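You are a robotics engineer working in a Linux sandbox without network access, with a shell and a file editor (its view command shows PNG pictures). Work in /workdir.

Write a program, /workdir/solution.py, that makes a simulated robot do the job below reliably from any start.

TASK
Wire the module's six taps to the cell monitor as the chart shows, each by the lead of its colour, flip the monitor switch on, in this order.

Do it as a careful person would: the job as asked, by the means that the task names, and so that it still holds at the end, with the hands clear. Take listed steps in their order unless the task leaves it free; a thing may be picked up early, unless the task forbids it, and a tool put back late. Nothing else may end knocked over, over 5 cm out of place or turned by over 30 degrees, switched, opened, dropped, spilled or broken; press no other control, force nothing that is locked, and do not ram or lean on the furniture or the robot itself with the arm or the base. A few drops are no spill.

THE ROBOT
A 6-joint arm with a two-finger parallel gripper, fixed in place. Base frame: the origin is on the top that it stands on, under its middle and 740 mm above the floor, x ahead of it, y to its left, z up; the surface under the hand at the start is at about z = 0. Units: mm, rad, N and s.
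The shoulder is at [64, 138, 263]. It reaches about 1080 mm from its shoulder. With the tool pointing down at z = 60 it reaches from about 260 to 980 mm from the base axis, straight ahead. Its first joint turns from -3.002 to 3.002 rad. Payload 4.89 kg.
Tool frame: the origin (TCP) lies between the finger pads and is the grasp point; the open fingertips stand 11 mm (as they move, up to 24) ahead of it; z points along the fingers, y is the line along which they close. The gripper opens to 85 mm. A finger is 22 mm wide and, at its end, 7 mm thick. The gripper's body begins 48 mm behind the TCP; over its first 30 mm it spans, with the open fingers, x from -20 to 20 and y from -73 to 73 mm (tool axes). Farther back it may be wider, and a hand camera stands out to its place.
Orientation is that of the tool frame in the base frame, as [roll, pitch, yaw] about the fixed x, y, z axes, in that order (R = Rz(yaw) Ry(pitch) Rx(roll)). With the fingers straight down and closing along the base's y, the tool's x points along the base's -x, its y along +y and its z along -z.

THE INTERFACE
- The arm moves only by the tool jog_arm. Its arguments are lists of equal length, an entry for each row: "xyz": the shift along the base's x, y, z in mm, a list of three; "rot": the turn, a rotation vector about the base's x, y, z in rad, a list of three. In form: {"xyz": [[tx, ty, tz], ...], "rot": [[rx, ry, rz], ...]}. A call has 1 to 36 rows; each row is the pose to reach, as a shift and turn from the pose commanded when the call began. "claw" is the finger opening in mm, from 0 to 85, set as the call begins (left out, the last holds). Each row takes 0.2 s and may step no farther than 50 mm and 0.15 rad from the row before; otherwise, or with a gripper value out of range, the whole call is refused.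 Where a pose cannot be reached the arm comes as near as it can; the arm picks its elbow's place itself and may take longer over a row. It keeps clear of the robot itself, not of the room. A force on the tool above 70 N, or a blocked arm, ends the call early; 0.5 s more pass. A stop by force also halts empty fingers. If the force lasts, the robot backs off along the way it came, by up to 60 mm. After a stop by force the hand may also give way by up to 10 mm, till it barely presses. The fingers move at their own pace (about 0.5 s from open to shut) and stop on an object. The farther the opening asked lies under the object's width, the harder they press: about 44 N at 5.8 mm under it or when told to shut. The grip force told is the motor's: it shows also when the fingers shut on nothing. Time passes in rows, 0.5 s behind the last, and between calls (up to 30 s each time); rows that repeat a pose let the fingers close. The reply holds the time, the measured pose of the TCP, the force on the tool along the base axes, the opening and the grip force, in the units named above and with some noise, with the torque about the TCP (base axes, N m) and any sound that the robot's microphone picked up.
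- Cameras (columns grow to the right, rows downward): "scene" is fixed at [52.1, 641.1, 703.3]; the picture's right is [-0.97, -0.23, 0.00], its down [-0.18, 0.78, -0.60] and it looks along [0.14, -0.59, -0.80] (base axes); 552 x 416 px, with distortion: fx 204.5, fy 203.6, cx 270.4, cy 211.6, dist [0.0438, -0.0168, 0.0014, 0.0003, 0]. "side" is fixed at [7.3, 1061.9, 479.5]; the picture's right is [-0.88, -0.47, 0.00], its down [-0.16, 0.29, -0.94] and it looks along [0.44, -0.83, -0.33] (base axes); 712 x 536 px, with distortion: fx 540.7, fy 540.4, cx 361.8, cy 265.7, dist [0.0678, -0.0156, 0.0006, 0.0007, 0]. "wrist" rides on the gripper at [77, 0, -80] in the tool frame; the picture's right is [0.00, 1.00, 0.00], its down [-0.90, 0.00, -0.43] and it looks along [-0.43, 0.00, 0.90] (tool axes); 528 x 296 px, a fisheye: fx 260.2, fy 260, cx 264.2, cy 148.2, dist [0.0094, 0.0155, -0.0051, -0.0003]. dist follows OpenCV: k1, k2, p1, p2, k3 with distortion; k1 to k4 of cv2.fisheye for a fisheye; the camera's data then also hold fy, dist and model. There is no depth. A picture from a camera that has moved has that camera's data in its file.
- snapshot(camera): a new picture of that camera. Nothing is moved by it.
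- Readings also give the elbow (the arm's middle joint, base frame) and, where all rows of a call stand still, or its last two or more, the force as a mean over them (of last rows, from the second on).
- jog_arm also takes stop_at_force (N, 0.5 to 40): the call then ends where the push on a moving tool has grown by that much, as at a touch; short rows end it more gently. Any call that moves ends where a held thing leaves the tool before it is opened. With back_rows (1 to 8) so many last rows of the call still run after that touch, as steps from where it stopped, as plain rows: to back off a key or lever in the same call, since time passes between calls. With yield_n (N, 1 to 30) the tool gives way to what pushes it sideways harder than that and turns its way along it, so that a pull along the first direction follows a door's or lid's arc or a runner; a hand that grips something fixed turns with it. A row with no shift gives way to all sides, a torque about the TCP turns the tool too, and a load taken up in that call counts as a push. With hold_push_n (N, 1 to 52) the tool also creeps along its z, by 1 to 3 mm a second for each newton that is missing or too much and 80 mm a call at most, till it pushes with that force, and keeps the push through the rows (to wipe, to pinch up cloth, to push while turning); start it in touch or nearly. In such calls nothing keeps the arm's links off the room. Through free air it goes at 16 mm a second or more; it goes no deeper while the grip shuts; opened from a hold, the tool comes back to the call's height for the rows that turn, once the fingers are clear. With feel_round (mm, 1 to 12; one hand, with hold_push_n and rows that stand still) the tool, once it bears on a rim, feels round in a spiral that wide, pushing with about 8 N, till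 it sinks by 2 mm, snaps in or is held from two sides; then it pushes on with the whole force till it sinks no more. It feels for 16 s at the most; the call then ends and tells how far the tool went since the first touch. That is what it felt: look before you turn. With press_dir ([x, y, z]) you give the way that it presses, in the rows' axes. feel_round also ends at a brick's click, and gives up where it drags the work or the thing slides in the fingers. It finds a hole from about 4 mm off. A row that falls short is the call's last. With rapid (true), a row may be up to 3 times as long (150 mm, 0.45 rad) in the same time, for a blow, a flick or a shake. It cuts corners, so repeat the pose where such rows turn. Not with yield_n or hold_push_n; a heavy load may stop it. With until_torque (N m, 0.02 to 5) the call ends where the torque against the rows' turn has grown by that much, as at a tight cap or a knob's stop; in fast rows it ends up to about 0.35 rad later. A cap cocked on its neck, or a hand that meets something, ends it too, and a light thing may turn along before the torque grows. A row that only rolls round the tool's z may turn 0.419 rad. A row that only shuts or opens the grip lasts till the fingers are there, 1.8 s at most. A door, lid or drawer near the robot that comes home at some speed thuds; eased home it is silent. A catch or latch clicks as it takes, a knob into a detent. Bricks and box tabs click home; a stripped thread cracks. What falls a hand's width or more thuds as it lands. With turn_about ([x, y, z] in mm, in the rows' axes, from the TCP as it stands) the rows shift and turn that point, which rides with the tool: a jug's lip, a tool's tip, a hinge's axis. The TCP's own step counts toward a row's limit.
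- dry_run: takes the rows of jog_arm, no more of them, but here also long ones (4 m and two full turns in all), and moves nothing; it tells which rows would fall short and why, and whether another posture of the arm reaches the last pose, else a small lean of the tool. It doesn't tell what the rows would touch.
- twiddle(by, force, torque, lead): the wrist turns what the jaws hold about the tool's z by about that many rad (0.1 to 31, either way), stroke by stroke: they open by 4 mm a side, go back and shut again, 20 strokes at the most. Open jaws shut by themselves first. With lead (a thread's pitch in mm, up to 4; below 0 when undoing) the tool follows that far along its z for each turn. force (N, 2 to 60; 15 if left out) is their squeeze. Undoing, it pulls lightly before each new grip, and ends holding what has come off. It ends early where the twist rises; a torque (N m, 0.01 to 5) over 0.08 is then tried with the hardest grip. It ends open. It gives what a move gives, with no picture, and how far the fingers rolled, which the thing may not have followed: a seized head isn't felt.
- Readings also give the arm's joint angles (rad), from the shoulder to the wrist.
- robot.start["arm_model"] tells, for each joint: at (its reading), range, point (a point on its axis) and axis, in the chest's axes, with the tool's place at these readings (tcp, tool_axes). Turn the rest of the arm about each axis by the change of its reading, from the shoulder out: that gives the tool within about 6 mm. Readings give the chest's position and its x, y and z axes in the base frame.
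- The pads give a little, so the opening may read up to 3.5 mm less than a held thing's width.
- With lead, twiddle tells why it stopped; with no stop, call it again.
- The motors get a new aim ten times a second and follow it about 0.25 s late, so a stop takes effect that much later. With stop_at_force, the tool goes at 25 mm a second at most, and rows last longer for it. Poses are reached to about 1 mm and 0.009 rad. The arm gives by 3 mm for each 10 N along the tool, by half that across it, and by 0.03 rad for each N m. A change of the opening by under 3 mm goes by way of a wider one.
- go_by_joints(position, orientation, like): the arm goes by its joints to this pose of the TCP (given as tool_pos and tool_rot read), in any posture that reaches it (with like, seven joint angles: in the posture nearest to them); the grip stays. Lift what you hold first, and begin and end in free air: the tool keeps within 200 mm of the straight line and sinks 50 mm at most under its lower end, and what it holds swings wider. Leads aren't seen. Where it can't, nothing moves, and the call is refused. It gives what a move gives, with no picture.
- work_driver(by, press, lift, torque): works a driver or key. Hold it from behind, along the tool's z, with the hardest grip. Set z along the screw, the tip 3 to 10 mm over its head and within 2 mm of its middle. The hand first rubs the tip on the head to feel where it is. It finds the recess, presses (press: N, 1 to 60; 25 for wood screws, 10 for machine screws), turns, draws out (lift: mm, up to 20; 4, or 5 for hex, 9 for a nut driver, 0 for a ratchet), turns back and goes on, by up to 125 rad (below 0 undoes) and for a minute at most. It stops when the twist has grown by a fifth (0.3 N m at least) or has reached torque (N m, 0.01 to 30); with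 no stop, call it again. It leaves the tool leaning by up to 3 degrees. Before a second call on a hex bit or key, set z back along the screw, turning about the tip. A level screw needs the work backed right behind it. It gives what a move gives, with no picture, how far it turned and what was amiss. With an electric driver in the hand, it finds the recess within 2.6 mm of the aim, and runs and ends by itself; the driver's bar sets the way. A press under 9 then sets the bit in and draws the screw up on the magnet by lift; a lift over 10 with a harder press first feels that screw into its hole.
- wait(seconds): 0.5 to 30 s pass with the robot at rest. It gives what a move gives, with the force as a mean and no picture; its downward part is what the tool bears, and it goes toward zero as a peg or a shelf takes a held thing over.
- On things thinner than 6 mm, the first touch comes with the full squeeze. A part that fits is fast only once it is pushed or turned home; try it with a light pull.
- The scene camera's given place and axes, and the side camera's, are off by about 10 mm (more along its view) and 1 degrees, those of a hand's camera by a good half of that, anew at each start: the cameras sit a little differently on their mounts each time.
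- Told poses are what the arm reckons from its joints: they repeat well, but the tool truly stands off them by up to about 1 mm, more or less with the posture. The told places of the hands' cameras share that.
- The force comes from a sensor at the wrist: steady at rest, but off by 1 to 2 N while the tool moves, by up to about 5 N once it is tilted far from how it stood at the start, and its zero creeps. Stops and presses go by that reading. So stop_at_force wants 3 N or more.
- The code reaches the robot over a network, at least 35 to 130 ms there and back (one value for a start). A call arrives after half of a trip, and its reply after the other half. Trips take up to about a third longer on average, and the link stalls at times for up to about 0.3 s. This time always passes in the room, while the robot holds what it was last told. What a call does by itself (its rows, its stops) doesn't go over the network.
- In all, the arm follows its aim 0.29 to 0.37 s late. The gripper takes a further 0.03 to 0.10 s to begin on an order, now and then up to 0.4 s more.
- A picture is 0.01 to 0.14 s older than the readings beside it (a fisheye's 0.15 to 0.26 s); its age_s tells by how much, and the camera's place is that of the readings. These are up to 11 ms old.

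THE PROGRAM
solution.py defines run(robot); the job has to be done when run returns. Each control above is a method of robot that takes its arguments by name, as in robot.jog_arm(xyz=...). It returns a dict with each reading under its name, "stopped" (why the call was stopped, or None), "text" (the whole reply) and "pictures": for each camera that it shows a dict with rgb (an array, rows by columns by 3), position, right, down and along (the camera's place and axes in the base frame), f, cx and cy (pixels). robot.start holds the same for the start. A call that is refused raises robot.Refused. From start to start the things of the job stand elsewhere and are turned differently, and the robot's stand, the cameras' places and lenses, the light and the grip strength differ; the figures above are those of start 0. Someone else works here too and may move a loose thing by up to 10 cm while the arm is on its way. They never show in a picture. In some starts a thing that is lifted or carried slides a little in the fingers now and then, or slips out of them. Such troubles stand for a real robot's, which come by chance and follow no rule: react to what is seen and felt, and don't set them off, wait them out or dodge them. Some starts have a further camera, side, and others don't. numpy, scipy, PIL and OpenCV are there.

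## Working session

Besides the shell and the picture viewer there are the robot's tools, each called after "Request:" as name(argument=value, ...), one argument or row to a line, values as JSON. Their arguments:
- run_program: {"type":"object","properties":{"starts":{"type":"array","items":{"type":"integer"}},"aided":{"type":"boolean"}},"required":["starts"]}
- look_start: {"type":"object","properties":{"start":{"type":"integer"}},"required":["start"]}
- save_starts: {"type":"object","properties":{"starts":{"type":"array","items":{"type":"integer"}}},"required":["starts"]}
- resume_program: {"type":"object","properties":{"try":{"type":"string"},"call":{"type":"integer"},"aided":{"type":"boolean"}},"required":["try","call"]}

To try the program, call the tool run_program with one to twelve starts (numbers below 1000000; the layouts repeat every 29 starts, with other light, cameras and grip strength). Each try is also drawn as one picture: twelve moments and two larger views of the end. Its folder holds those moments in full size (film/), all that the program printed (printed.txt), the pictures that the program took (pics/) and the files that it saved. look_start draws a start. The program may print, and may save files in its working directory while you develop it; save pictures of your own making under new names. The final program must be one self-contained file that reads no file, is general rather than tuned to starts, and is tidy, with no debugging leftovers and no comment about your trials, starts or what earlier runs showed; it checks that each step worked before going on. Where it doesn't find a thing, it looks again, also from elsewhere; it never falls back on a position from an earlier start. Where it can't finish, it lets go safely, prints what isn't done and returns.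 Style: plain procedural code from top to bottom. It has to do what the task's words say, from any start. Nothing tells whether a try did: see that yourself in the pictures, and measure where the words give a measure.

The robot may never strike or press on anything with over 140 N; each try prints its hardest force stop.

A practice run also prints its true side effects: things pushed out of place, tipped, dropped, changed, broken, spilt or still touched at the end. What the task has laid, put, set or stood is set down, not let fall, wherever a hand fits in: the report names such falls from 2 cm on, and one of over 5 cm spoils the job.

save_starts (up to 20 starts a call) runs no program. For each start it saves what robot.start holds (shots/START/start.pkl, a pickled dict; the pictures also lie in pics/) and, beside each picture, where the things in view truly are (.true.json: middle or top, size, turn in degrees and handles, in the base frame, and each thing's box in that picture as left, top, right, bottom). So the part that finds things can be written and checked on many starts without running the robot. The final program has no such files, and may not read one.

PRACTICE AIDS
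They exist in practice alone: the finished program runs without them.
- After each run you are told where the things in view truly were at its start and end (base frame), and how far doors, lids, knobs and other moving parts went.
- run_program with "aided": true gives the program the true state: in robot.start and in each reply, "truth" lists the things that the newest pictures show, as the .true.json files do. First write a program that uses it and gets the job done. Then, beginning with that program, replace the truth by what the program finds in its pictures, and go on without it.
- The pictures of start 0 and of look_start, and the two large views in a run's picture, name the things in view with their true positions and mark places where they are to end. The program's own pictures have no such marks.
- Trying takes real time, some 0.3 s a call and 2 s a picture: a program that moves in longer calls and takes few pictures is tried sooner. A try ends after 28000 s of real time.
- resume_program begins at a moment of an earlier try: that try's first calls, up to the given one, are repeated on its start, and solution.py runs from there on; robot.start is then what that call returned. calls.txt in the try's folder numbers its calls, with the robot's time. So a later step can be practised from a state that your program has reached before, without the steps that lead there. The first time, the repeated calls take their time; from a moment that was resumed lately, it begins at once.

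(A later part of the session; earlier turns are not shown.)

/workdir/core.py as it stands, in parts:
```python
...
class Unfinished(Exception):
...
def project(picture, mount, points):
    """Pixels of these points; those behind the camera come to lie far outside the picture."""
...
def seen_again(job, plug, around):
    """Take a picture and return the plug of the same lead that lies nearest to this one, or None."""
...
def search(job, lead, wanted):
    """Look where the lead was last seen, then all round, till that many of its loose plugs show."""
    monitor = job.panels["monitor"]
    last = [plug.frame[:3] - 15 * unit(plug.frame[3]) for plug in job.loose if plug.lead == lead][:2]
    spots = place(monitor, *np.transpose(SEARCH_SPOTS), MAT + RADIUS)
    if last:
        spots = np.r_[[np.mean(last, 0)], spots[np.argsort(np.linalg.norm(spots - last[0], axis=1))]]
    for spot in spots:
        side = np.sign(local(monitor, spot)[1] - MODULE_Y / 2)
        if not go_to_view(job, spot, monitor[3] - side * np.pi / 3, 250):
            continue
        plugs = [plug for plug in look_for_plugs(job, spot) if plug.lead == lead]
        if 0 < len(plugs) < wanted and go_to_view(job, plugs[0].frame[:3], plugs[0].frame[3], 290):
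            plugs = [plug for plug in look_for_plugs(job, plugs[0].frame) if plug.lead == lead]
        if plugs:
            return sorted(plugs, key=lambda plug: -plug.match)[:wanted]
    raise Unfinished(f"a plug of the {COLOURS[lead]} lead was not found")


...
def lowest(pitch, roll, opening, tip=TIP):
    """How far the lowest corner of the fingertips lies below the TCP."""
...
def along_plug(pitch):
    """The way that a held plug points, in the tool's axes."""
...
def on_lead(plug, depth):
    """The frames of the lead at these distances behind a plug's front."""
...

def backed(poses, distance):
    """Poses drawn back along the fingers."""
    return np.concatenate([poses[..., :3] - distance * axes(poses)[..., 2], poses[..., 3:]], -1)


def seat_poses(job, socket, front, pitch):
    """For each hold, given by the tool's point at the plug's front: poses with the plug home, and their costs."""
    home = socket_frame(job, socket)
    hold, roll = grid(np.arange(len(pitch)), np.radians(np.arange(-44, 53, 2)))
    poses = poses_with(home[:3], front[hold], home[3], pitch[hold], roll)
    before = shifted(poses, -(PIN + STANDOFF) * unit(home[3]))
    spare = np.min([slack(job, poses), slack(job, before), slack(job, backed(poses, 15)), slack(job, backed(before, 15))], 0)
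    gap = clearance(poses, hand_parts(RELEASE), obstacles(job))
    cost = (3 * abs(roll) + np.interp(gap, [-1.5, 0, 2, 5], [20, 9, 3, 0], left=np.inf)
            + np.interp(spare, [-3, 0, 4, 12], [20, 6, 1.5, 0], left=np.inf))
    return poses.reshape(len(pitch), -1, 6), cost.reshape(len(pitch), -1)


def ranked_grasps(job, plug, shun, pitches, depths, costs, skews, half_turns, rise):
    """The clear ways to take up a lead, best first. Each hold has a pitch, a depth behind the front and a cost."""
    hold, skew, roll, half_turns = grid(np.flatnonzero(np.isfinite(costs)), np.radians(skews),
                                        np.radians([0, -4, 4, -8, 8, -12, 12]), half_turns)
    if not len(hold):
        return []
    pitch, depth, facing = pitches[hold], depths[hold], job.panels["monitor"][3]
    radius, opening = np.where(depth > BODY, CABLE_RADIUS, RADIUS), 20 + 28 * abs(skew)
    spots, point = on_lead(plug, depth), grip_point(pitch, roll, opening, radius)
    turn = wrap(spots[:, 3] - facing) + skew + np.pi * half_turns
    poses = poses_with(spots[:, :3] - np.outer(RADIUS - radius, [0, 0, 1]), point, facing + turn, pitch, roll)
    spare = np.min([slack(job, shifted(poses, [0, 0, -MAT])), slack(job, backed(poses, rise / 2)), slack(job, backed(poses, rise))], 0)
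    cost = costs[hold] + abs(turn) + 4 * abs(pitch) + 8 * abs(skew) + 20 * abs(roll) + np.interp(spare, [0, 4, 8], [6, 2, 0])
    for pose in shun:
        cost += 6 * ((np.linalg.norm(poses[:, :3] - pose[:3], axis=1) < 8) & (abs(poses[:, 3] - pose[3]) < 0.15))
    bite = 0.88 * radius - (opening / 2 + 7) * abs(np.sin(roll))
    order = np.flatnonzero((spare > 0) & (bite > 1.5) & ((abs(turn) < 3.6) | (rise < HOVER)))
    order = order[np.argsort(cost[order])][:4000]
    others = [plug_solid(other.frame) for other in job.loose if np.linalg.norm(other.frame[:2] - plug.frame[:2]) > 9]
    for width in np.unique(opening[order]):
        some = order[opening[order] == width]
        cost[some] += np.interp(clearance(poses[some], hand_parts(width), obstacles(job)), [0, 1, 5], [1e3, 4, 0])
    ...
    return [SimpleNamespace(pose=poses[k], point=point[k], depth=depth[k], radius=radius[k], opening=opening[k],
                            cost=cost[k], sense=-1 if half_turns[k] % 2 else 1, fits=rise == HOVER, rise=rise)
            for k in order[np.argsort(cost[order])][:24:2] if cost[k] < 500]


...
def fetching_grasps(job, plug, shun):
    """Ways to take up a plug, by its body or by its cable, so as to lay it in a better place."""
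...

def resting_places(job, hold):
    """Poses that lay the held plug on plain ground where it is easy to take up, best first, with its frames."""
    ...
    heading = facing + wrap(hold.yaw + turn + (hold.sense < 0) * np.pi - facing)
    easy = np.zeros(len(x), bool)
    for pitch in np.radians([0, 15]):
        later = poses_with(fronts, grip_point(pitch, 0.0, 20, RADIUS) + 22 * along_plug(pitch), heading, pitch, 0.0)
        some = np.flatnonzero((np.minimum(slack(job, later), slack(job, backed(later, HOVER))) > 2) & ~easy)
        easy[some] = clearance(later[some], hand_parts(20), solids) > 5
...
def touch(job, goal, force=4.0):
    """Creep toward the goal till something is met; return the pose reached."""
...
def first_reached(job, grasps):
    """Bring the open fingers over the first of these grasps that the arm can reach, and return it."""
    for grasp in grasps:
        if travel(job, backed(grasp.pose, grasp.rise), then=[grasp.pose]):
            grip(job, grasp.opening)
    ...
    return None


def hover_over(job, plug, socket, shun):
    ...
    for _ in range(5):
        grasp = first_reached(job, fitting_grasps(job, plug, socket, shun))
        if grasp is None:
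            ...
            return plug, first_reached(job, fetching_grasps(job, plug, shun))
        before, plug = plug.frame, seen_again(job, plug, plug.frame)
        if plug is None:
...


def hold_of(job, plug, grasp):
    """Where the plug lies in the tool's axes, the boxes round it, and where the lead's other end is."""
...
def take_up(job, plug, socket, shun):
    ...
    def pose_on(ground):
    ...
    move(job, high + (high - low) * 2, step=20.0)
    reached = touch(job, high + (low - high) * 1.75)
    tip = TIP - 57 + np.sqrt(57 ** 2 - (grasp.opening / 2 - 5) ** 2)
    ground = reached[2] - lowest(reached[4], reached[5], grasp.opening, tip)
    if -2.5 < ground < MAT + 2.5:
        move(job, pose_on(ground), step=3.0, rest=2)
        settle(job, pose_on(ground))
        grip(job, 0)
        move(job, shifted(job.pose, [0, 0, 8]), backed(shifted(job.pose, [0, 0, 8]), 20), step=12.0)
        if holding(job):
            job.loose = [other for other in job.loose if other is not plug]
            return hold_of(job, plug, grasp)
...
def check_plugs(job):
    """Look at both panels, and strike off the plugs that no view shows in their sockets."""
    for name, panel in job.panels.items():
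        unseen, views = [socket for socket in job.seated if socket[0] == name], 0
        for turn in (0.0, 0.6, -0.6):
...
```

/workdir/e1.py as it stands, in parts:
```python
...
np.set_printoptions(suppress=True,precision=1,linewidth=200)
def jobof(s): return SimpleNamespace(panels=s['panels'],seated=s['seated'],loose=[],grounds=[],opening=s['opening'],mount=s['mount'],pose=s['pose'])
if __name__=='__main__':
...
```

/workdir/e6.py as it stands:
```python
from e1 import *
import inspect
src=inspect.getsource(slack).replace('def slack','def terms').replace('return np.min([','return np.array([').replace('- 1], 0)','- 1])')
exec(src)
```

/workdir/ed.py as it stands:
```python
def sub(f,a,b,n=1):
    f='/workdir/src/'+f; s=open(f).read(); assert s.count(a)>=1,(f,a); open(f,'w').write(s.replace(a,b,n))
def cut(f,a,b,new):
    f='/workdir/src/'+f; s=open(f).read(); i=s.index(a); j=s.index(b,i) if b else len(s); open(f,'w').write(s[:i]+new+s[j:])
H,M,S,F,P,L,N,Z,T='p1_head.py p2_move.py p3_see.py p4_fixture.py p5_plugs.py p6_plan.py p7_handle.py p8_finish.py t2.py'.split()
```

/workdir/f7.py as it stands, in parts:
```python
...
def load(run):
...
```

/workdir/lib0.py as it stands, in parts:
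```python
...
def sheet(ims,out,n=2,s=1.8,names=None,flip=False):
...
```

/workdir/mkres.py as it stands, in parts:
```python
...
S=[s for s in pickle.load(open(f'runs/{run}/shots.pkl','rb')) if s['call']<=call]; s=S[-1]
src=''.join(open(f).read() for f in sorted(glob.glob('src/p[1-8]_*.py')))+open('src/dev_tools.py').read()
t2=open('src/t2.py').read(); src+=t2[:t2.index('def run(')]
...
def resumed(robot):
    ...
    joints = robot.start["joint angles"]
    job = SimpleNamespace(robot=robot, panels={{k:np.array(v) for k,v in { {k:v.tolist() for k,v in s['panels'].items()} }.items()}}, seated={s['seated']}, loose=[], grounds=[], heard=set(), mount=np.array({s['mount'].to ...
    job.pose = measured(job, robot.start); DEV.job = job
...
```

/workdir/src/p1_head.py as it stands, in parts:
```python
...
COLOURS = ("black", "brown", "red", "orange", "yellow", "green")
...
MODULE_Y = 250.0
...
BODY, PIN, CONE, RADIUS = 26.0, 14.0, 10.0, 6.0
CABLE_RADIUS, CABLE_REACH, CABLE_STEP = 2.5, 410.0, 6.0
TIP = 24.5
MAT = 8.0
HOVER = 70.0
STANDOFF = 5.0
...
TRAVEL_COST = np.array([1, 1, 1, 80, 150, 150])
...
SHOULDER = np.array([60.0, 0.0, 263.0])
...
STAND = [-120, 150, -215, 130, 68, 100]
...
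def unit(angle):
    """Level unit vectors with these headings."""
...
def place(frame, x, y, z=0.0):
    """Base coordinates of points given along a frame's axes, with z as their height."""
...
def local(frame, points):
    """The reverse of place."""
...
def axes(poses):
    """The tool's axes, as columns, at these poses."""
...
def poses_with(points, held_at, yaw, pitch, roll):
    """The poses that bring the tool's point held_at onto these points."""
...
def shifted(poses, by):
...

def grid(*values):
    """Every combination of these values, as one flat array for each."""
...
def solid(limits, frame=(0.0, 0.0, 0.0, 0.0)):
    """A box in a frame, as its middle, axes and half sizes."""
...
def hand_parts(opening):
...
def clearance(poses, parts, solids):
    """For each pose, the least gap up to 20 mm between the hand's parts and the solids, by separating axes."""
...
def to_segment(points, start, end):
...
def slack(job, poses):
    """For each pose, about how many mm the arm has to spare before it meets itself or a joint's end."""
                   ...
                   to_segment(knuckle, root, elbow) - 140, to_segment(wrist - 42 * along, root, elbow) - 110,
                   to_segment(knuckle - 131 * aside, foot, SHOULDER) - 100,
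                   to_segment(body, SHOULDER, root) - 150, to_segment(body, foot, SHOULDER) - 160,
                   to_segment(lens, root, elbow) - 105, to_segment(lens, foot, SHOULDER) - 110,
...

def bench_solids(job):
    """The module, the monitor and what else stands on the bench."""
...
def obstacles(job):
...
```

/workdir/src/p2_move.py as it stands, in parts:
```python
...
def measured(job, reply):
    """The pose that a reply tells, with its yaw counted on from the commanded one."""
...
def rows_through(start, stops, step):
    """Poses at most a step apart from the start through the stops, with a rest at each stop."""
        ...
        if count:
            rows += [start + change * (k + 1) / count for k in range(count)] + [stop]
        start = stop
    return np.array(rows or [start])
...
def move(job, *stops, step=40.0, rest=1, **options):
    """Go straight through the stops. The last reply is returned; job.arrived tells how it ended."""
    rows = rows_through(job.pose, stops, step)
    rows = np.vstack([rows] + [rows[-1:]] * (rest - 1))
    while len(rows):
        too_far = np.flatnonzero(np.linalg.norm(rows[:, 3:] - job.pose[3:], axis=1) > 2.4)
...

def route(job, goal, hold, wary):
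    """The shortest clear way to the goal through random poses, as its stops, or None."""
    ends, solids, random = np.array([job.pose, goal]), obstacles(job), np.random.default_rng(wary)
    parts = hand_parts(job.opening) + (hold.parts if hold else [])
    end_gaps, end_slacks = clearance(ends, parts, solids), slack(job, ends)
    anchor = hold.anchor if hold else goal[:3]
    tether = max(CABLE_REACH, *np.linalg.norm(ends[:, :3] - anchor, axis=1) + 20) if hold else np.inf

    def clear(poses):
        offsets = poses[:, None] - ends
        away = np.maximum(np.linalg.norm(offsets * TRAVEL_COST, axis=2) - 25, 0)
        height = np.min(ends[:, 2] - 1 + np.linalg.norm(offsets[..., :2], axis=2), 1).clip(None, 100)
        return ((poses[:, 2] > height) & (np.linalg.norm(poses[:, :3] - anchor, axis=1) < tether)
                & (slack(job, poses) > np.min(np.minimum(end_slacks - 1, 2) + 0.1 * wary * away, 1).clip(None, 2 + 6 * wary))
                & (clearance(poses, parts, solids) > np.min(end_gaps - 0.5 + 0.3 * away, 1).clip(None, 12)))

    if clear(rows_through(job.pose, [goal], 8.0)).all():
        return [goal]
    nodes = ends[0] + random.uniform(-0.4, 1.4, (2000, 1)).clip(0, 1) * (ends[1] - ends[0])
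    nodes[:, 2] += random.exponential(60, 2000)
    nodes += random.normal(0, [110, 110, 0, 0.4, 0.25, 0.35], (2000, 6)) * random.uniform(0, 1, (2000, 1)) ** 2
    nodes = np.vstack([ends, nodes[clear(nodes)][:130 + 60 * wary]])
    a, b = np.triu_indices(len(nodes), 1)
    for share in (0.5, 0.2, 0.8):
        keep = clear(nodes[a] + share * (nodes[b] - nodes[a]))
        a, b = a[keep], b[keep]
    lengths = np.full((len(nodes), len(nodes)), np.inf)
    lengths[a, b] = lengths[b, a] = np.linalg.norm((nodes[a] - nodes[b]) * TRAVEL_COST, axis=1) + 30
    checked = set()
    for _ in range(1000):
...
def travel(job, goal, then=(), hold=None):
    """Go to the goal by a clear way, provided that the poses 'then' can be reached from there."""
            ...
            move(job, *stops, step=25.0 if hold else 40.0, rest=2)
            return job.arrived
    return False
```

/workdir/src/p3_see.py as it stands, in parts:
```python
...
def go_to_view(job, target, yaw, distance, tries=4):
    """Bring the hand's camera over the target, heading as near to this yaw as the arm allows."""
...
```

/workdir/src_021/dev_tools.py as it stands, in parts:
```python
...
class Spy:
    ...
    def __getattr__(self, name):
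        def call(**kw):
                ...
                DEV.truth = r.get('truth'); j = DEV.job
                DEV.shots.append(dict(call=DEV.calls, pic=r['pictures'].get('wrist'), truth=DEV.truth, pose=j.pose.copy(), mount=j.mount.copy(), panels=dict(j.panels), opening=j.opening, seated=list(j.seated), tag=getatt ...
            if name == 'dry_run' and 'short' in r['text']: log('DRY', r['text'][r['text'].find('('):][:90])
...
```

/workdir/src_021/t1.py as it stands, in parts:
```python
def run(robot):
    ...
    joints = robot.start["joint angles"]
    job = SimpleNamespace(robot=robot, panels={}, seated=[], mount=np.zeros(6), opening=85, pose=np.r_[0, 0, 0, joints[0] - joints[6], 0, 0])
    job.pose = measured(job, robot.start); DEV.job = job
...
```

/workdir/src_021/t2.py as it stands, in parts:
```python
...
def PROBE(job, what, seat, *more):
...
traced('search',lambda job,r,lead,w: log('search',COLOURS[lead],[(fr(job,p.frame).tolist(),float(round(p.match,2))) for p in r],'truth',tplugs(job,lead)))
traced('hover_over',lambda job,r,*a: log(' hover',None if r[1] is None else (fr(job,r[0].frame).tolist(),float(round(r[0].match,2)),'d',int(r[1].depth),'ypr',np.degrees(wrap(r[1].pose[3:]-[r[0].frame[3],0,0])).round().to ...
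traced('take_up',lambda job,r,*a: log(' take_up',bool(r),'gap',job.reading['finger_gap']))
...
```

```bash
cd /workdir; cat > e8.py <<'E'
from ed import *
sub(H,'''                   to_segment(knuckle - 131 * aside, foot, SHOULDER) - 100,
''','''                   knuckle[:, 2] - (215 if job.flipped else 140),
''')
sub(H,'''def bench_solids''','''def in_posture(job, flipped):
    """The job as it would be with the wrist flipped or not. Flipped, the arm folds less near its own base."""
    return SimpleNamespace(**{**vars(job), "flipped": flipped})


def bench_solids''')
sub(M,'for k in range(count)] + [stop]\n','for k in range(count)] + [stop] * 2\n')
sub(M,'''    rows = np.vstack([rows] + [rows[-1:]] * (rest - 1))
''','''    rows = np.vstack([rows[:-1]] + [stops[-1]] * (rest - 1)) if len(rows) > 1 else np.repeat(rows, rest, 0)
''')
cut(M,'def route(','    a, b = np.triu','''def route(job, goal, hold, wary):
    """The shortest clear way to the goal through random poses, as its stops, or None."""
    ends, solids, random = np.array([job.pose, goal]), obstacles(job), np.random.default_rng(wary)

    def gaps(poses):
        hand = clearance(poses, hand_parts(job.opening), solids)
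        return np.minimum(hand, clearance(poses, hold.parts, solids + [solid(STAND)])) if hold else hand

    end_gaps, end_slacks = gaps(ends), slack(job, ends)
    anchor = hold.anchor if hold else goal[:3]
    tether = max(CABLE_REACH, *np.linalg.norm(ends[:, :3] - anchor, axis=1) + 20) if hold else np.inf

    def clear(poses):
        offsets = poses[:, None] - ends
        away = np.maximum(np.linalg.norm(offsets * TRAVEL_COST, axis=2) - 25, 0)
        height = np.min(ends[:, 2] - 1 + np.linalg.norm(offsets[..., :2], axis=2), 1).clip(None, 100)
        spare = np.min(np.minimum(end_slacks - 1, 2) + 0.04 * wary * away, 1).clip(None, 2 + 6 * wary)
        room = np.min(np.minimum(end_gaps - 0.5, 12 - 4 * wary) + 0.3 / 3 ** wary * away, 1).clip(None, 12)
        return ((poses[:, 2] > height) & (np.linalg.norm(poses[:, :3] - anchor, axis=1) < tether)
                & (slack(job, poses) > spare) & (gaps(poses) > room))

    if clear(rows_through(job.pose, [goal], 8.0)).all():
        return [goal]
    nodes = ends[0] + random.uniform(-0.4, 1.4, (2000, 1)).clip(0, 1) * (ends[1] - ends[0])
    nodes[:, 2] += random.exponential(60, 2000)
    nodes += random.normal(0, [110, 110, 0, 0.4, 0.25, 0.35], (2000, 6)) * random.uniform(0, 1, (2000, 1)) ** 2
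    nodes = np.vstack([backed(ends, rise) for rise in (35, 70, 105)] + [nodes])
    nodes = np.vstack([ends, nodes[clear(nodes)][:130 + 60 * wary]])
''')
sub(M,'''            return job.arrived
    return False
''','''            return job.arrived
    return False


def tool_at(job, joints):
    """The tool's position and orientation at these joint angles."""
    model = job.robot.start["arm_model"]
    position, tool = np.array(model["tcp"]), Rotation.from_matrix(np.transpose(model["tool_axes"]))
    for point, axis, change in list(zip(model["point"], model["axis"], joints - model["at"]))[::-1]:
        turn = Rotation.from_rotvec(np.multiply(axis, change))
        position, tool = point + turn.apply(position - point), turn * tool
    return {"position": (position + [0, 0, SHOULDER[2]]).tolist(), "orientation": tool.as_euler("xyz").tolist()}


def set_wrist(job, flipped):
    """Flip the wrist, or flip it back, high above the module and the monitor. Tells whether it is as asked."""
    if job.flipped != flipped:
        middle = place(job.panels["monitor"], 60.0, MODULE_Y / 2) - SHOULDER
        plain = np.array([np.arctan2(middle[1], middle[0]) - 0.35, 0.1, 0, 2.05, 2.15, np.pi / 2, -0.8])
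        path = np.linspace(plain, plain + np.pi * np.array([0, 0, 0, 0, -1, -1, 1]), 6)[::1 if flipped else -1]
        if travel(job, np.r_[tool_at(job, path[0])["position"], plain[0] - plain[6], 0, 0]):
            for joints in path[1:]:
                job.reading = job.robot.go_by_joints(**tool_at(job, joints), like=joints.tolist())
            job.pose, job.flipped = measured(job, job.reading), job.reading["joint angles"][5] < 0
    return job.flipped == flipped
''')
cut(L,'def backed(','def seat_poses','')
sub(H,'def grid(','''def backed(poses, distance):
    """Poses drawn back along the fingers."""
    return np.concatenate([poses[..., :3] - distance * axes(poses)[..., 2], poses[..., 3:]], -1)


def grid(''')
sub(L,'[0, -4, 4, -8, 8, -12, 12]','[0, -4, 4, -8, 8]')
sub(L,'cost += 6 * (','cost += 8 * (')
sub(L,'(bite > 1.5)','(bite > 0.45 * radius)')
sub(L,'''cost=cost[k], sense=-1 if half_turns[k] % 2 else 1, fits=rise == HOVER, rise=rise)''','''cost=cost[k], trouble=cost[k] - costs[hold[k]], sense=-1 if half_turns[k] % 2 else 1,
                            fits=rise == HOVER, rise=rise, flipped=job.flipped)''')
sub(L,'def resting_places','''def best_posture(job, planner, *details):
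    """A planner's grasps for the posture of the wrist that has the best one; flipping counts against it."""
    options = [planner(in_posture(job, flipped), *details) for flipped in (job.flipped, not job.flipped)]
    return min(options, key=lambda grasps: grasps[0].cost + 4 * (grasps[0].flipped != job.flipped) if grasps else np.inf)


def resting_places''')
sub(L,'''        some = np.flatnonzero((np.minimum(slack(job, later), slack(job, backed(later, HOVER))) > 2) & ~easy)''','''        some = np.flatnonzero((np.minimum(slack(plain, later), slack(plain, backed(later, HOVER))) > 2) & ~easy)''')
sub(L,'    easy = np.zeros(len(x), bool)\n','    easy, plain = np.zeros(len(x), bool), in_posture(job, False)\n')
sub(N,'        if travel(job, backed(grasp.pose, grasp.rise), then=[grasp.pose]):','        if set_wrist(job, grasp.flipped) and travel(job, backed(grasp.pose, grasp.rise), then=[grasp.pose]):')
cut(N,'        grasp = first_reached(job, fitting','        before, plug =','''        grasps = best_posture(job, fitting_grasps, plug, socket, shun)
        if grasps and grasps[0].trouble > 14:
            fetches = best_posture(job, fetching_grasps, plug, shun)
            grasps = [] if fetches and fetches[0].cost + 8 < grasps[0].trouble else grasps
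        grasp = first_reached(job, grasps)
        if grasp is None:
            cable = on_lead(plug, 90.0)
            if go_to_view(job, cable[:3], cable[3] - np.pi / 2, 310):
                plug = seen_again(job, plug, cable) or plug
            return plug, first_reached(job, best_posture(job, fetching_grasps, plug, shun))
''')
cut(N,'    reached = touch(job, high','        move(job, pose_on(ground), step=3.0','''    tip = TIP - 57 + np.sqrt(57 ** 2 - (grasp.opening / 2 - 5) ** 2)
    for _ in range(2):
        reached = touch(job, high + (low - high) * 1.75)
        ground = reached[2] - lowest(reached[4], reached[5], grasp.opening, tip)
        PROBE(job, 'ground', None, round(ground, 1))
        if ground < 0.7 or -2 < ground - MAT < 0.7:
            break
    if -2.5 < ground < MAT + 2:
''')
sub(P,'''    monitor = job.panels["monitor"]
    last =''','''    monitor = job.panels["monitor"]
    set_wrist(job, False)
    last =''')
sub(Z,'''    for name, panel in job.panels.items():
        unseen''','''    set_wrist(job, False)
    for name, panel in job.panels.items():
        unseen''')
sub(T,'mount=np.zeros(6), opening=85,','mount=np.zeros(6), opening=85, flipped=False,')
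sub(T,"'' if r[1].fits else 'FETCH'","'' if r[1].fits else 'FETCH','FLIP' if r[1].flipped else ''")
sub('dev_tools.py','opening=j.opening,','opening=j.opening, flipped=j.flipped,')
E
python e8.py; sed -i "s/reading=robot.start, tether=None/reading=robot.start, flipped={bool(s.get('flipped'))}/" mkres.py; sed -i "s/mount=s\['mount'\],pose/flipped=s.get('flipped',False),mount=s['mount'],pose/" e1.py; ./build.sh
cat > f12.py <<'E'
from e6 import *
import time
from multiprocessing import Pool
M=pickle.load(open('mons.pkl','rb'))
X={0:(220,260),2:(292,332),1:(364,404),4:(220,260),3:(292,332),5:(364,404)}
def mk(k):
    mon=np.array(M[k],float); mon[2]=50
    if k==16: mon=np.array([260.1,-185.9,50,np.radians(-46)])
    return SimpleNamespace(panels={'monitor':mon,'module':np.r_[place(mon,0.,250.,50.),mon[3]]},seated=[],loose=[],grounds=[],opening=20,mount=np.zeros(6),flipped=False)
def plugs(job):
    mon=job.panels['monitor']; P={}
    for l in range(6):
      for i in (0,1):
        f=np.r_[place(mon,X[l][i]-342.,413. if l<3 else -163.,14.),mon[3]+(-1 if l<3 else 1)*np.pi/2]
        P[l,i]=SimpleNamespace(lead=l,frame=f,path=f-np.arange(30)[:,None]*6*np.r_[unit(f[3]),0])
    return P
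def one(k):
    job=mk(k); P=plugs(job); line=f'L{k}'; tm=0
    for l in range(6):
        for i,name in zip((1,0),('module','monitor') if l<3 else ('monitor','module')):
            job.loose=list(P.values()); p=P.pop((l,i)); t=time.time(); job.flipped=False
            G=best_posture(job,fitting_grasps,p,(name,l),[]); tm=max(tm,time.time()-t); nm=('T' if name=='module' else 'C')+str(l)
            if G:
                g=G[0]; job.flipped=g.flipped; pose,c=seat_poses(job,(name,l),(g.point+g.depth*along_plug(g.pose[4]))[None],g.pose[4:5]); seat=pose[0,c[0].argmin()]
                hold=hold_of(job,p,g); job.pose=backed(shifted(g.pose,[0,0,8]),20); job.opening=12; job.loose=list(P.values())
                w=next((w for w in range(3) if route(job,shifted(seat,-(PIN+STANDOFF)*unit(seat[3])),hold,w)),'NOROUTE') if l>2 and name=='monitor' else 0
                if g.cost>5 or g.flipped or w: line+=f" {nm}:{g.cost:.0f}{'F'*g.flipped}[d{g.depth} y{np.degrees(g.pose[3]-p.frame[3]):.0f} p{np.degrees(g.pose[4]):.0f} r{np.degrees(g.pose[5]):.0f}|{np.degrees(seat[5]):.0f} w{w}]"
            else: line+=f' {nm}:NONE'
            job.seated.append((name,l))
    return line+f' {tm:.1f}s'
if __name__=='__main__':
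    print('\n'.join(Pool(4).map(one,[0,1,2,3,4,6,7,8,9,10,14,16,17,18,23,24,25])))
E
nproc; time python f12.py
```

```text
2
L0 C0:5[d22 y0 p3 r0|-26 w0] C1:9[d22 y0 p0 r0|-28 w0] C2:9[d22 y0 p0 r0|24 w0] C3:7[d22 y0 p12 r0|36 w0] C4:5[d22 y0 p3 r0|22 w0] T4:6[d22 y0 p7 r4|0 w0] C5:6[d22 y0 p3 r-4|12 w0] 1.1s
L1 C0:5[d22 y0 p3 r0|-22 w0] C1:8[d22 y0 p0 r0|-26 w0] C2:11[d24 y0 p-2 r0|-30 w0] C3:4F[d22 y0 p3 r0|0 w0] T3:6[d22 y0 p-4 r4|0 w0] C4:9F[d24 y0 p0 r8|-10 w0] T4:NONE C5:7[d24 y0 p0 r-4|12 w0] 1.3s
L2 C1:6[d22 y0 p3 r0|-18 w0] C2:7[d24 y0 p0 r0|-22 w0] C3:4F[d22 y0 p3 r0|0 w0] C4:8[d22 y0 p18 r0|52 w0] T4:7[d22 y0 p18 r4|0 w0] C5:7[d22 y0 p3 r-4|26 w0] 1.1s
L3 T4:5[d22 y0 p-4 r4|-2 w0] C5:6[d22 y0 p7 r-4|0 w0] T5:5[d22 y0 p3 r0|24 w0] 1.2s
L4 T0:14[d26 y0 p-20 r-8|0 w0] C0:NONE T2:5[d22 y0 p-2 r-4|0 w0] C2:NONE T3:5[d22 y-12 p0 r0|0 w0] C4:6[d22 y-12 p7 r0|0 w0] T4:5[d22 y-12 p0 r0|0 w0] C5:6[d22 y0 p7 r-4|0 w0] 1.0s
L6 C0:5[d22 y0 p3 r0|-22 w0] C1:8[d22 y0 p0 r0|-26 w0] C2:12[d24 y0 p-2 r0|-30 w0] C3:4F[d22 y0 p3 r0|0 w0] T3:7[d22 y0 p-2 r8|0 w0] C4:NONE T4:NONE C5:12F[d19 y0 p3 r-4|-28 w0] 1.3s
L7 C3:6[d22 y0 p3 r4|-12 w0] T3:7[d22 y0 p12 r8|0 w0] C4:4F[d22 y0 p7 r0|0 w0] T4:NONE C5:8[d22 y0 p3 r-4|48 w0] 1.1s
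L8 C0:5[d22 y0 p3 r0|-22 w0] C1:8[d22 y0 p0 r0|-26 w0] C2:12[d24 y0 p-2 r0|-30 w0] C3:4F[d22 y0 p3 r0|0 w0] T3:7[d22 y0 p-4 r8|0 w0] C4:NONE T4:NONE C5:14F[d16 y0 p7 r-4|-28 w0] 1.5s
L9 C1:6[d24 y0 p0 r0|-18 w0] C2:8[d22 y0 p0 r0|-26 w0] C3:4F[d22 y0 p3 r0|0 w0] C4:7F[d22 y0 p3 r8|-4 w0] T4:NONE C5:7[d24 y0 p0 r-4|12 w0] 1.3s
L10 C0:5[d22 y0 p3 r0|-28 w0] C1:9[d24 y0 p-2 r0|-28 w0] C2:19[d26 y0 p-4 r0|-32 w0] C3:4F[d22 y0 p3 r0|0 w0] T3:6[d22 y0 p-4 r4|0 w0] C4:17F[d26 y0 p-2 r8|-18 w0] T4:NONE C5:13[d19 y0 p3 r-4|16 w0] 1.5s
L14 C0:5[d22 y0 p3 r0|-26 w0] C1:9[d24 y0 p-2 r0|-28 w0] C2:18[d26 y0 p-4 r0|-32 w0] C3:4F[d22 y0 p3 r0|0 w0] T3:7[d22 y0 p-2 r8|0 w0] C4:16F[d24 y0 p-2 r8|-12 w0] T4:NONE C5:9[d22 y0 p3 r-4|16 w1] 1.4s
L16 C0:5[d22 y0 p3 r0|-22 w0] C1:8[d22 y0 p0 r0|-26 w0] C2:12[d24 y0 p-2 r0|-30 w0] C3:4F[d22 y0 p3 r0|0 w0] T3:7[d22 y0 p-4 r8|0 w0] C4:NONE T4:NONE C5:15F[d19 y0 p3 r-4|-28 w0] 1.4s
L17 T0:13[d26 y0 p-20 r-8|0 w0] C0:NONE C2:16[d26 y0 p-4 r-8|0 w0] T3:5[d22 y-12 p0 r0|0 w0] C4:6[d22 y-12 p7 r0|0 w0] T4:5[d22 y-12 p0 r0|0 w0] C5:6[d22 y0 p7 r-4|0 w0] 1.1s
L18 C0:6[d22 y0 p3 r0|-32 w0] C1:6[d24 y0 p0 r0|30 w0] C2:6[d24 y0 p0 r0|22 w0] C3:5F[d24 y0 p0 r0|0 w0] T3:8[d24 y0 p-10 r8|0 w0] C4:NONE T4:NONE C5:7[d24 y0 p0 r-4|4 w0] 1.2s
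L23 C0:6[d22 y0 p3 r0|-30 w0] C1:7[d24 y0 p0 r0|30 w0] C2:7[d24 y0 p0 r0|22 w0] C3:4F[d22 y0 p3 r0|0 w0] T3:8[d22 y0 p-4 r8|0 w0] C4:NONE T4:NONE C5:7[d24 y0 p0 r-4|4 w0] 1.4s
L24 C1:5[d22 y0 p3 r0|-18 w0] C2:7[d24 y0 p0 r0|-22 w0] C3:4F[d22 y0 p3 r0|0 w0] C4:4F[d22 y0 p7 r0|0 w0] T4:9[d24 y0 p18 r8|0 w0] C5:7[d22 y0 p3 r-4|32 w0] 1.1s
L25 C0:5[d22 y0 p3 r0|-24 w0] C1:8[d22 y0 p0 r0|-28 w0] C2:14[d24 y0 p-2 r0|-32 w0] C3:4F[d22 y0 p3 r0|0 w0] T3:7[d22 y0 p-4 r8|0 w0] C4:NONE T4:NONE C5:16[d19 y0 p3 r-4|18 w1] 0.8s
real	1m7.481s
user	1m59.457s
sys	0m7.375s
```

```bash
cd /workdir; cat > f13.py <<'E'
from f12 import *
def two(a):
    k,l,i=a; job=mk(k); P=plugs(job); job.seated=[(n,j) for n in job.panels for j in range(l)]; p=P[l,i]; job.loose=[q for (m,j),q in P.items() if m>l or (m==l and j<i)]; line=f'L{k} {l},{i} {p.frame[:2].round()}'
    for fl in (False,True):
        job.flipped=fl; G=fetching_grasps(job,p,[])
        for g in G[:1]:
            line+=f"\n    {'F' if fl else 'N'} {g.cost:.0f}[d{g.depth} y{np.degrees(g.pose[3]-p.frame[3]):.0f} p{np.degrees(g.pose[4]):.0f} r{np.degrees(g.pose[5]):.0f}]"
            hold=hold_of(job,p,g); R=resting_places(job,hold)
            if R: pose,f=R[0]; mon=job.panels['monitor']; line+=f' -> {local(mon,f[:3])[:2].round()} {np.degrees(f[3]-mon[3]):.0f} roll {np.degrees(pose[5]):.0f}'
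        po=poses_with(on_lead(p,np.array(22.))[:3],np.array([0,0,19.]),p.frame[3]+np.zeros(1),0,0); T=terms(job,po)[:,0]; line+=f'  straight: '+' '.join(f'{j}:{v:.0f}' for j,v in enumerate(T) if v<5)
    return line
if __name__=='__main__': print('\n'.join(Pool(2).map(two,[(16,4,1),(16,4,0),(1,4,0),(18,4,1),(18,4,0),(7,4,0),(4,0,1),(4,0,0),(4,2,0)])))
E
python f13.py
```

```text
L16 4,1 [  86. -240.]
    N 13[d10.0 y-140 p-45 r-4] -> [  38. -163.] 100 roll 0  straight: 4:-32 14:-20
    F 14[d112.0 y-20 p-35 r0] -> [  38. -178.] 70 roll 0  straight: 11:-33 12:-41 14:-20
L16 4,0 [  58. -211.]
    N 18[d127.0 y-40 p-45 r0] -> [  43. -193.] 50 roll 0  straight: 2:-5 3:-16 4:-66 11:-19 12:-19 14:-20
    F 17[d127.0 y-40 p-35 r0] -> [  58. -208.] 35 roll 0  straight: 3:-16 11:-45 12:-84 13:-31 14:-20
L1 4,0 [  66. -234.]
    N 16[d97.0 y-40 p-35 r0] -> [  43. -223.] 5 roll 0  straight: 4:-38 11:-2 12:-2 14:-20
    F 16[d82.0 y-40 p-25 r0] -> [  43. -223.] 20 roll 0  straight: 11:-45 12:-61 13:1 14:-20
L18 4,1 [  62. -298.]
    N 9[d16.0 y-20 p-25 r4] -> [  38. -208.] 70 roll 0  straight: 11:2 12:-30 13:-38
    F 6[d16.0 y0 p-25 r4] -> [  38. -208.] 60 roll 0  straight: 11:-34 12:-34
L18 4,0 [  33. -269.]
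    N 13[d22.0 y-40 p-25 r4] -> [  43. -208.] 65 roll 0  straight: 3:-0 4:3 11:-3 12:-25 13:-27
    F 13[d22.0 y-40 p-25 r4] -> [  43. -208.] 65 roll 0  straight: 3:-0 11:-61 12:-66
L7 4,0 [226. -19.]
    N 6[d10.0 y-180 p-45 r0] -> [  28. -283.] 30 roll 0  straight: 4:-136 5:-47
    F 5[d16.0 y0 p12 r4] -> [  43. -238.] 15 roll 0  straight: 5:-28
L4 0,1 [ 233. -135.]
    N 5[d10.0 y0 p-25 r0] -> [ 68. 443.] -90 roll 0  straight: 4:-92
    F 3[d16.0 y180 p0 r0] -> [ 68. 443.] -90 roll 0  straight: 2:-90
L4 0,0 [ 193. -134.]
    N 11[d10.0 y40 p-45 r0] -> [ 58. 458.] -5 roll 0  straight: 4:-136 5:-69 14:-20
    F 11[d10.0 y140 p-35 r0] -> [ 58. 428.] -100 roll 0  straight: 2:-32 5:-23 14:-20
L4 2,0 [ 265. -136.]
    N 5[d16.0 y180 p25 r0] -> [ 85. 473.] -60 roll 0  straight: 4:-55
    F 3[d22.0 y180 p0 r0] -> [ 70. 443.] -90 roll 0  straight: 2:-123
```

```bash
cd /workdir; ls shots | tr '\n' ' '; python - <<'E'
import json,glob,numpy as np
for k in (0,1,2,3,4,7,10,14,17,18,23,24,25,27):
    P={}
    for f in glob.glob(f'shots/{k}/pics/*.true.json'):
        d=json.load(open(f)); d=d if isinstance(d,list) else d.get('things',d)
        for t in d:
            if t['name'].endswith('plug'): P[(t['name'][:3],round(t['centre'][0]),round(t['centre'][1]))]=t['yaw']
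    print(k,' '.join(f'{a}({x},{y})' for a,x,y in sorted(P)))
E
```

```text
0 1 10 11 12 13 14 15 16 17 18 19 2 20 21 22 23 24 25 26 27 28 3 4 5 6 7 8 9 0 bla(220,424) bla(260,424) bro(364,424) bro(404,424) ora(292,-174) ora(332,-174) red(292,424) red(332,424) yel(220,-174) yel(260,-174)
1 bla(497,192) bla(525,164) bro(598,90) bro(626,61) ora(119,-294) ora(147,-322) red(548,141) red(576,112) yel(68,-243) yel(96,-272)
2 bla(217,486) bla(257,489) bro(360,499) bro(400,503) ora(292,-124) ora(332,-124) red(288,492) red(328,496) yel(220,-124) yel(260,-124)
3 bla(18,277) bla(44,307) bro(112,386) bro(138,417) ora(506,-93) ora(535,-65) red(65,332) red(91,362) yel(455,-144) yel(484,-116)
4 bla(217,-119) bla(257,-119) bro(361,-120) bro(401,-120) ora(292,-724) ora(332,-724) red(289,-119) red(329,-119) yel(220,-724) yel(260,-724)
7 bla(207,573) bla(247,574) bro(351,576) bro(391,577) ora(292,-24) ora(332,-24) red(279,575) red(319,576) yel(220,-24) yel(260,-24)
10 bla(509,208) bla(538,180) bro(611,106) bro(639,78) ora(119,-294) ora(147,-322) red(560,157) red(588,129) yel(68,-243) yel(96,-272)
14 bla(507,210) bla(536,182) bro(610,109) bro(638,80) ora(119,-294) ora(147,-323) red(559,159) red(587,131) yel(68,-243) yel(96,-272)
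17 bla(218,-125) bla(258,-123) bro(362,-118) bro(402,-116) ora(292,-724) ora(332,-724) red(290,-122) red(330,-120) yel(220,-724) yel(260,-724)
18 bla(455,144) bla(484,116) bro(557,43) bro(586,14) ora(83,-330) ora(112,-358) red(506,93) red(535,65) yel(32,-279) yel(61,-307)
23 bla(452,153) bla(482,127) bro(561,59) bro(591,33) ora(83,-330) ora(112,-358) red(506,106) red(537,80) yel(32,-279) yel(61,-307)
24 bla(210,507) bla(250,504) bro(354,495) bro(394,491) ora(291,-125) ora(331,-127) red(282,501) red(322,497) yel(219,-121) yel(259,-123)
25 bla(504,189) bla(534,163) bro(613,95) bro(643,69) ora(119,-294) ora(147,-323) red(558,142) red(589,116) yel(68,-243) yel(96,-272)
27 bla(206,577) bla(246,577) bro(350,579) bro(390,579) ora(292,-24) ora(332,-24) red(278,578) red(318,578) yel(220,-24) yel(260,-24)
```

```bash
cd /workdir; python - <<'E'
s=open('f12.py').read()
i=s.index('def plugs(job)'); j=s.index('def one')
s=s[:i]+'''import json,glob
def plugs(job):
    mon=job.panels['monitor']; P={}; T={}
    for f in glob.glob(f'shots/{job.k}/pics/*.true.json'):
        d=json.load(open(f)); d=d if isinstance(d,list) else d.get('things',d)
        for t in d:
            if t['name'].endswith('plug'): T[t['name'][:-5],round(t['centre'][0]),round(t['centre'][1])]=t
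    for l in range(6):
      L=sorted([t for k,t in T.items() if k[0]==COLOURS[l if l<5 else 3]],key=lambda t:local(mon,np.array(t['centre']))[0])
      for i,t in enumerate(L):
        h=np.radians(t['yaw']+90); h=h if np.cos(h-mon[3]-(-1 if l<3 else 1)*np.pi/2)>0 else h+np.pi
        f=np.r_[np.array(t['centre'])+11*unit(h)+(72*unit(h-np.pi/2) if l==5 else 0),h]
        P[l,i]=SimpleNamespace(lead=l,frame=f,path=f-np.arange(45)[:,None]*6*np.r_[unit(f[3]),0])
    return P
'''+s[j:]
s=s.replace('mount=np.zeros(6),','mount=np.zeros(6),k=k,').replace('Pool(4)','Pool(2)').replace('g.cost>5 or','g.cost>9 or')
open('f12.py','w').write(s)
E
python f12.py; python f13.py
```

```text
L0 0.6s
L1 C2:11[d24 y-360 p-2 r0|-30 w0] C3:4F[d22 y0 p3 r0|0 w0] C4:7F[d22 y0 p3 r8|-4 w0] T4:NONE 0.7s
L2 C3:4F[d22 y0 p3 r0|0 w0] 0.5s
L3 0.6s
L4 T0:12[d26 y-360 p-20 r-4|0 w0] C0:NONE C2:11[d24 y-360 p-2 r-8|0 w0] C5:NONE 0.5s
L6 C2:12[d24 y-360 p-2 r0|-30 w0] C3:4F[d22 y0 p3 r0|0 w0] C4:8F[d22 y0 p3 r8|-14 w0] T4:NONE C5:NONE 0.6s
L7 C4:4F[d22 y0 p7 r0|0 w0] T4:NONE 0.5s
L8 C2:12[d24 y-360 p-2 r0|-30 w0] C3:4F[d22 y0 p3 r0|0 w0] C4:9F[d24 y0 p0 r8|-18 w0] T4:NONE C5:NONE 0.7s
L9 C3:4F[d22 y0 p3 r0|0 w0] C4:7F[d22 y0 p3 r8|-4 w0] T4:NONE 0.7s
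L10 C1:9[d24 y-360 p-2 r0|-28 w0] C2:19[d26 y-360 p-4 r0|-32 w0] C3:4F[d22 y-0 p3 r0|0 w0] C4:8F[d22 y-0 p3 r8|-16 w0] T4:NONE C5:NONE 0.7s
L14 C2:18[d26 y-360 p-4 r0|-32 w0] C3:4F[d22 y0 p3 r0|0 w0] C4:8F[d22 y0 p3 r8|-16 w0] T4:NONE C5:NONE 0.7s
L16 C2:12[d24 y-360 p-2 r0|-30 w0] C3:4F[d22 y-0 p3 r0|0 w0] C4:8F[d22 y-0 p3 r8|-16 w0] T4:NONE C5:NONE 0.8s
L17 T0:12[d26 y0 p-20 r-4|0 w0] C0:32F[d22 y25 p-4 r-4|0 w0] C2:10[d24 y0 p-2 r-8|0 w0] C5:NONE 0.5s
L18 C3:4F[d22 y0 p3 r0|0 w0] C4:16F[d24 y0 p-2 r8|-10 w0] T4:NONE 0.6s
L23 C3:4F[d22 y0 p3 r0|0 w0] C4:16F[d24 y0 p-2 r8|-10 w0] T4:NONE 0.7s
L24 C3:4F[d22 y-0 p3 r0|0 w0] C4:4F[d22 y-0 p7 r0|0 w0] 0.5s
L25 C2:14[d24 y-360 p-2 r0|-32 w0] C3:4F[d22 y0 p3 r0|0 w0] C4:8F[d22 y0 p3 r8|-16 w0] T4:NONE C5:NONE 0.7s
L16 4,1 [ 104. -264.]
    N 9[d10.0 y-180 p0 r-8] -> [  39. -210.] 76 roll 0  straight: 4:-4 12:3 13:-4 14:4
    F 6[d22.0 y-0 p0 r8] -> [  54. -210.] 16 roll 0  straight: 11:-15 12:-15 14:4
L16 4,0 [  76. -235.]
    N 15[d10.0 y-140 p-45 r-4] -> [  27. -165.] 86 roll -18  straight: 4:-37 11:1 12:1 14:-20
    F 15[d82.0 y-40 p-25 r0] -> [  58. -209.] 6 roll 0  straight: 11:-39 12:-52 13:5 14:-20
L1 4,0 [  76. -235.]
    N 15[d10.0 y-140 p-45 r-4] -> [   6. -174.] 84 roll -18  straight: 4:-37 11:1 12:1 14:-20
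    F 15[d82.0 y-40 p-25 r0] -> [  64. -265.] 4 roll 0  straight: 11:-39 12:-52 13:5 14:-20
L18 4,1 [  69. -299.]
    N 8[d10.0 y0 p-12 r8] -> [  44. -204.] 45 roll 0  straight: 11:4 12:-27 13:-35
    F 5[d16.0 y0 p-25 r0] -> [  29. -204.] 75 roll 0  straight: 11:-29 12:-29
L18 4,0 [  40. -271.]
    N 12[d22.0 y-40 p-25 r4] -> [  34. -205.] 65 roll 0  straight: 3:5 4:4 11:-2 12:-24 13:-27
    F 12[d22.0 y-40 p-25 r4] -> [  34. -205.] 65 roll 0  straight: 3:5 11:-57 12:-61
L7 4,0 [220. -13.]
    N 8[d16.0 y0 p45 r4] -> [  35. -250.] 44 roll 0  straight: 4:-136 5:-2 8:4 14:4
    F 7[d22.0 y0 p0 r8] -> [  50. -235.] 29 roll 0  straight: 5:-39 8:4 14:4
L4 0,1 [ 257. -130.]
    N 5[d10.0 y-360 p-25 r0] -> [ 75. 454.] -73 roll 0  straight: 2:-567 4:-69
    F 3[d22.0 y-180 p0 r0] -> [ 76. 439.] -88 roll 0  straight: 
L4 0,0 [ 217. -130.]
    N 8[d16.0 y-360 p-25 r-8] -> [ 66. 438.] -88 roll 0  straight: 2:-615 4:-123 5:-51 14:1
    F 6[d22.0 y-180 p0 r4] -> [ 66. 438.] -88 roll 0  straight: 5:-3 14:1
L4 2,0 [ 289. -130.]
    N 5[d22.0 y-360 p-25 r0] -> [ 78. 439.] -88 roll 0  straight: 2:-538 4:-35
    F 3[d22.0 y-180 p0 r0] -> [ 78. 439.] -88 roll 0  straight: 
```

```bash
cd /workdir; python - <<'E'
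import json,glob,numpy as np,pickle
from core import *
np.set_printoptions(suppress=True,precision=0)
M=pickle.load(open('mons.pkl','rb'))
names=set()
for k in (0,16,9,4,3):
    for f in glob.glob(f'shots/{k}/pics/*.true.json')[:3]:
        for t in json.load(open(f)):
            names.add(t['name'])
print(names)
from lib0 import sheet
ims=[]
for run,c in (('021_start37',404),('021_start35',281),('021_start29',None),('021_start38',363)):
    S=pickle.load(open(f'runs/{run}/shots.pkl','rb'))
    best=max((s for s in S if s['panels']),key=lambda s:-np.linalg.norm(project(s['pic'],s['mount'],place(s['panels']['monitor'],150.,-250.,40.))-[264,100]))
    s=best; mon=s['panels']['monitor']; im=cv2.resize(s['pic']['rgb'],None,fx=2,fy=2)
    for x,z,col in ((130,0,(255,0,0)),(160,0,(255,0,255)),(160,60,(0,255,0)),(190,120,(0,0,255))):
        for p in project(s['pic'],s['mount'],place(mon,float(x),np.arange(-520.,-129,10),float(z))): cv2.circle(im,(int(p[0]*2+1),int(p[1]*2+1)),2,col,-1)
    ims.append(im)
sheet(ims,'v.png',s=0.7)
E
```

```text
Traceback (most recent call last):
  File "<stdin>", line 9, in <module>
TypeError: string indices must be integers, not 'str'
```

View /workdir/v.png

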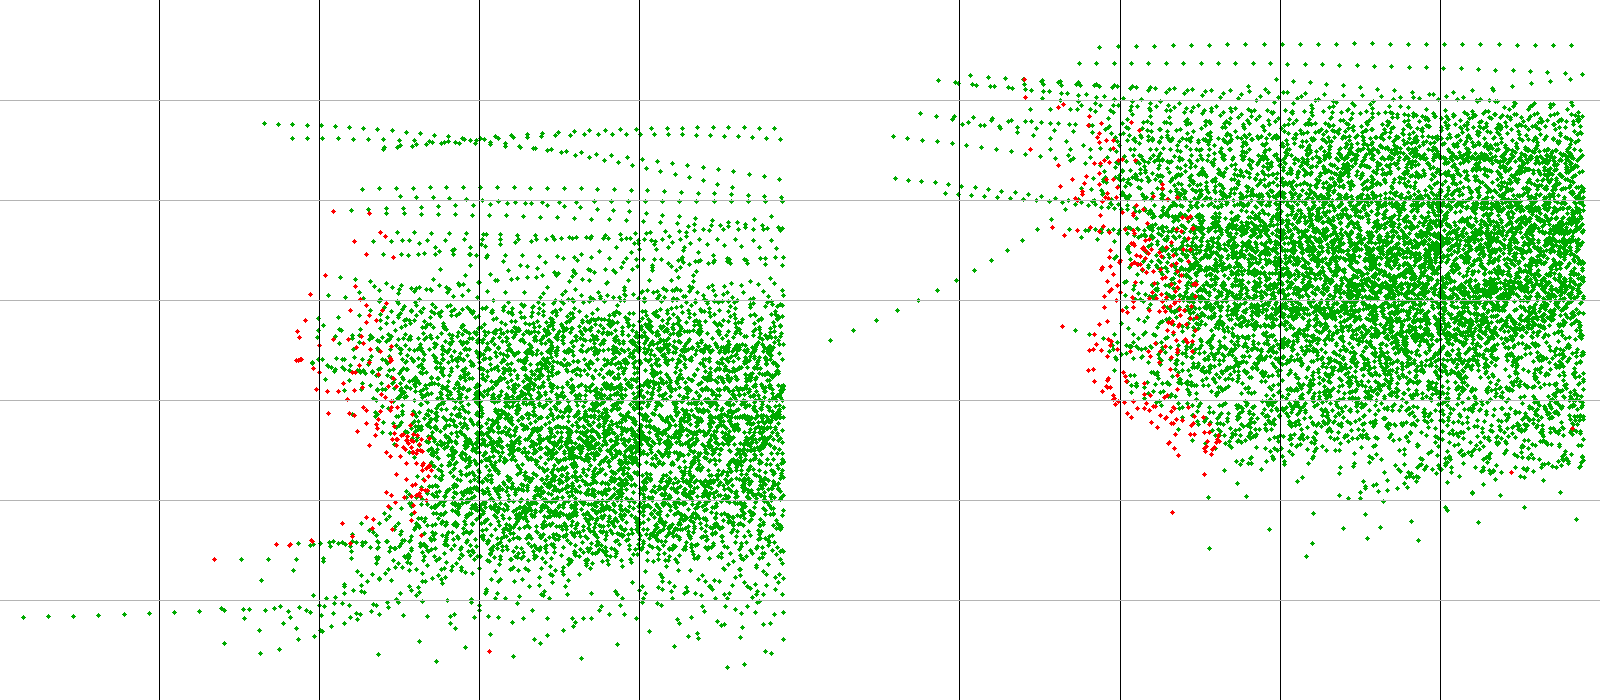

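```bash
cd /workdir; python - <<'E'
import json,glob,numpy as np,pickle
from core import *
np.set_printoptions(suppress=True,precision=0)
names=set()
for k in (0,16,9,4,3):
    for f in glob.glob(f'shots/{k}/pics/*.true.json')[:3]:
        d=json.load(open(f))
        for t in d.get('things',d): names.add(t['name'])
print(names)
from lib0 import sheet
ims=[]
for run in ('021_start37','021_start35','021_start29','021_start38'):
    S=pickle.load(open(f'runs/{run}/shots.pkl','rb'))
    s=max((s for s in S if s['panels']),key=lambda s:-np.linalg.norm(project(s['pic'],s['mount'],place(s['panels']['monitor'],150.,-250.,40.))-[264,100]))
    mon=s['panels']['monitor']; im=cv2.resize(s['pic']['rgb'],None,fx=2,fy=2)
    for x,z,col in ((130,0,(255,0,0)),(160,0,(255,0,255)),(160,60,(0,255,0)),(190,120,(0,0,255))):
        for p in project(s['pic'],s['mount'],place(mon,float(x),np.arange(-520.,-129,10),float(z))): cv2.circle(im,(int(p[0]*2+1),int(p[1]*2+1)),2,col,-1)
    ims.append(im)
sheet(ims,'v.png',s=0.7)
E
```

```text
{'black lead', 'orange plug', 'red plug', 'orange lead', 'green lead', 'yellow plug', 'red lead', 'brown lead', 'black plug', 'brown plug', 'yellow lead'}
```

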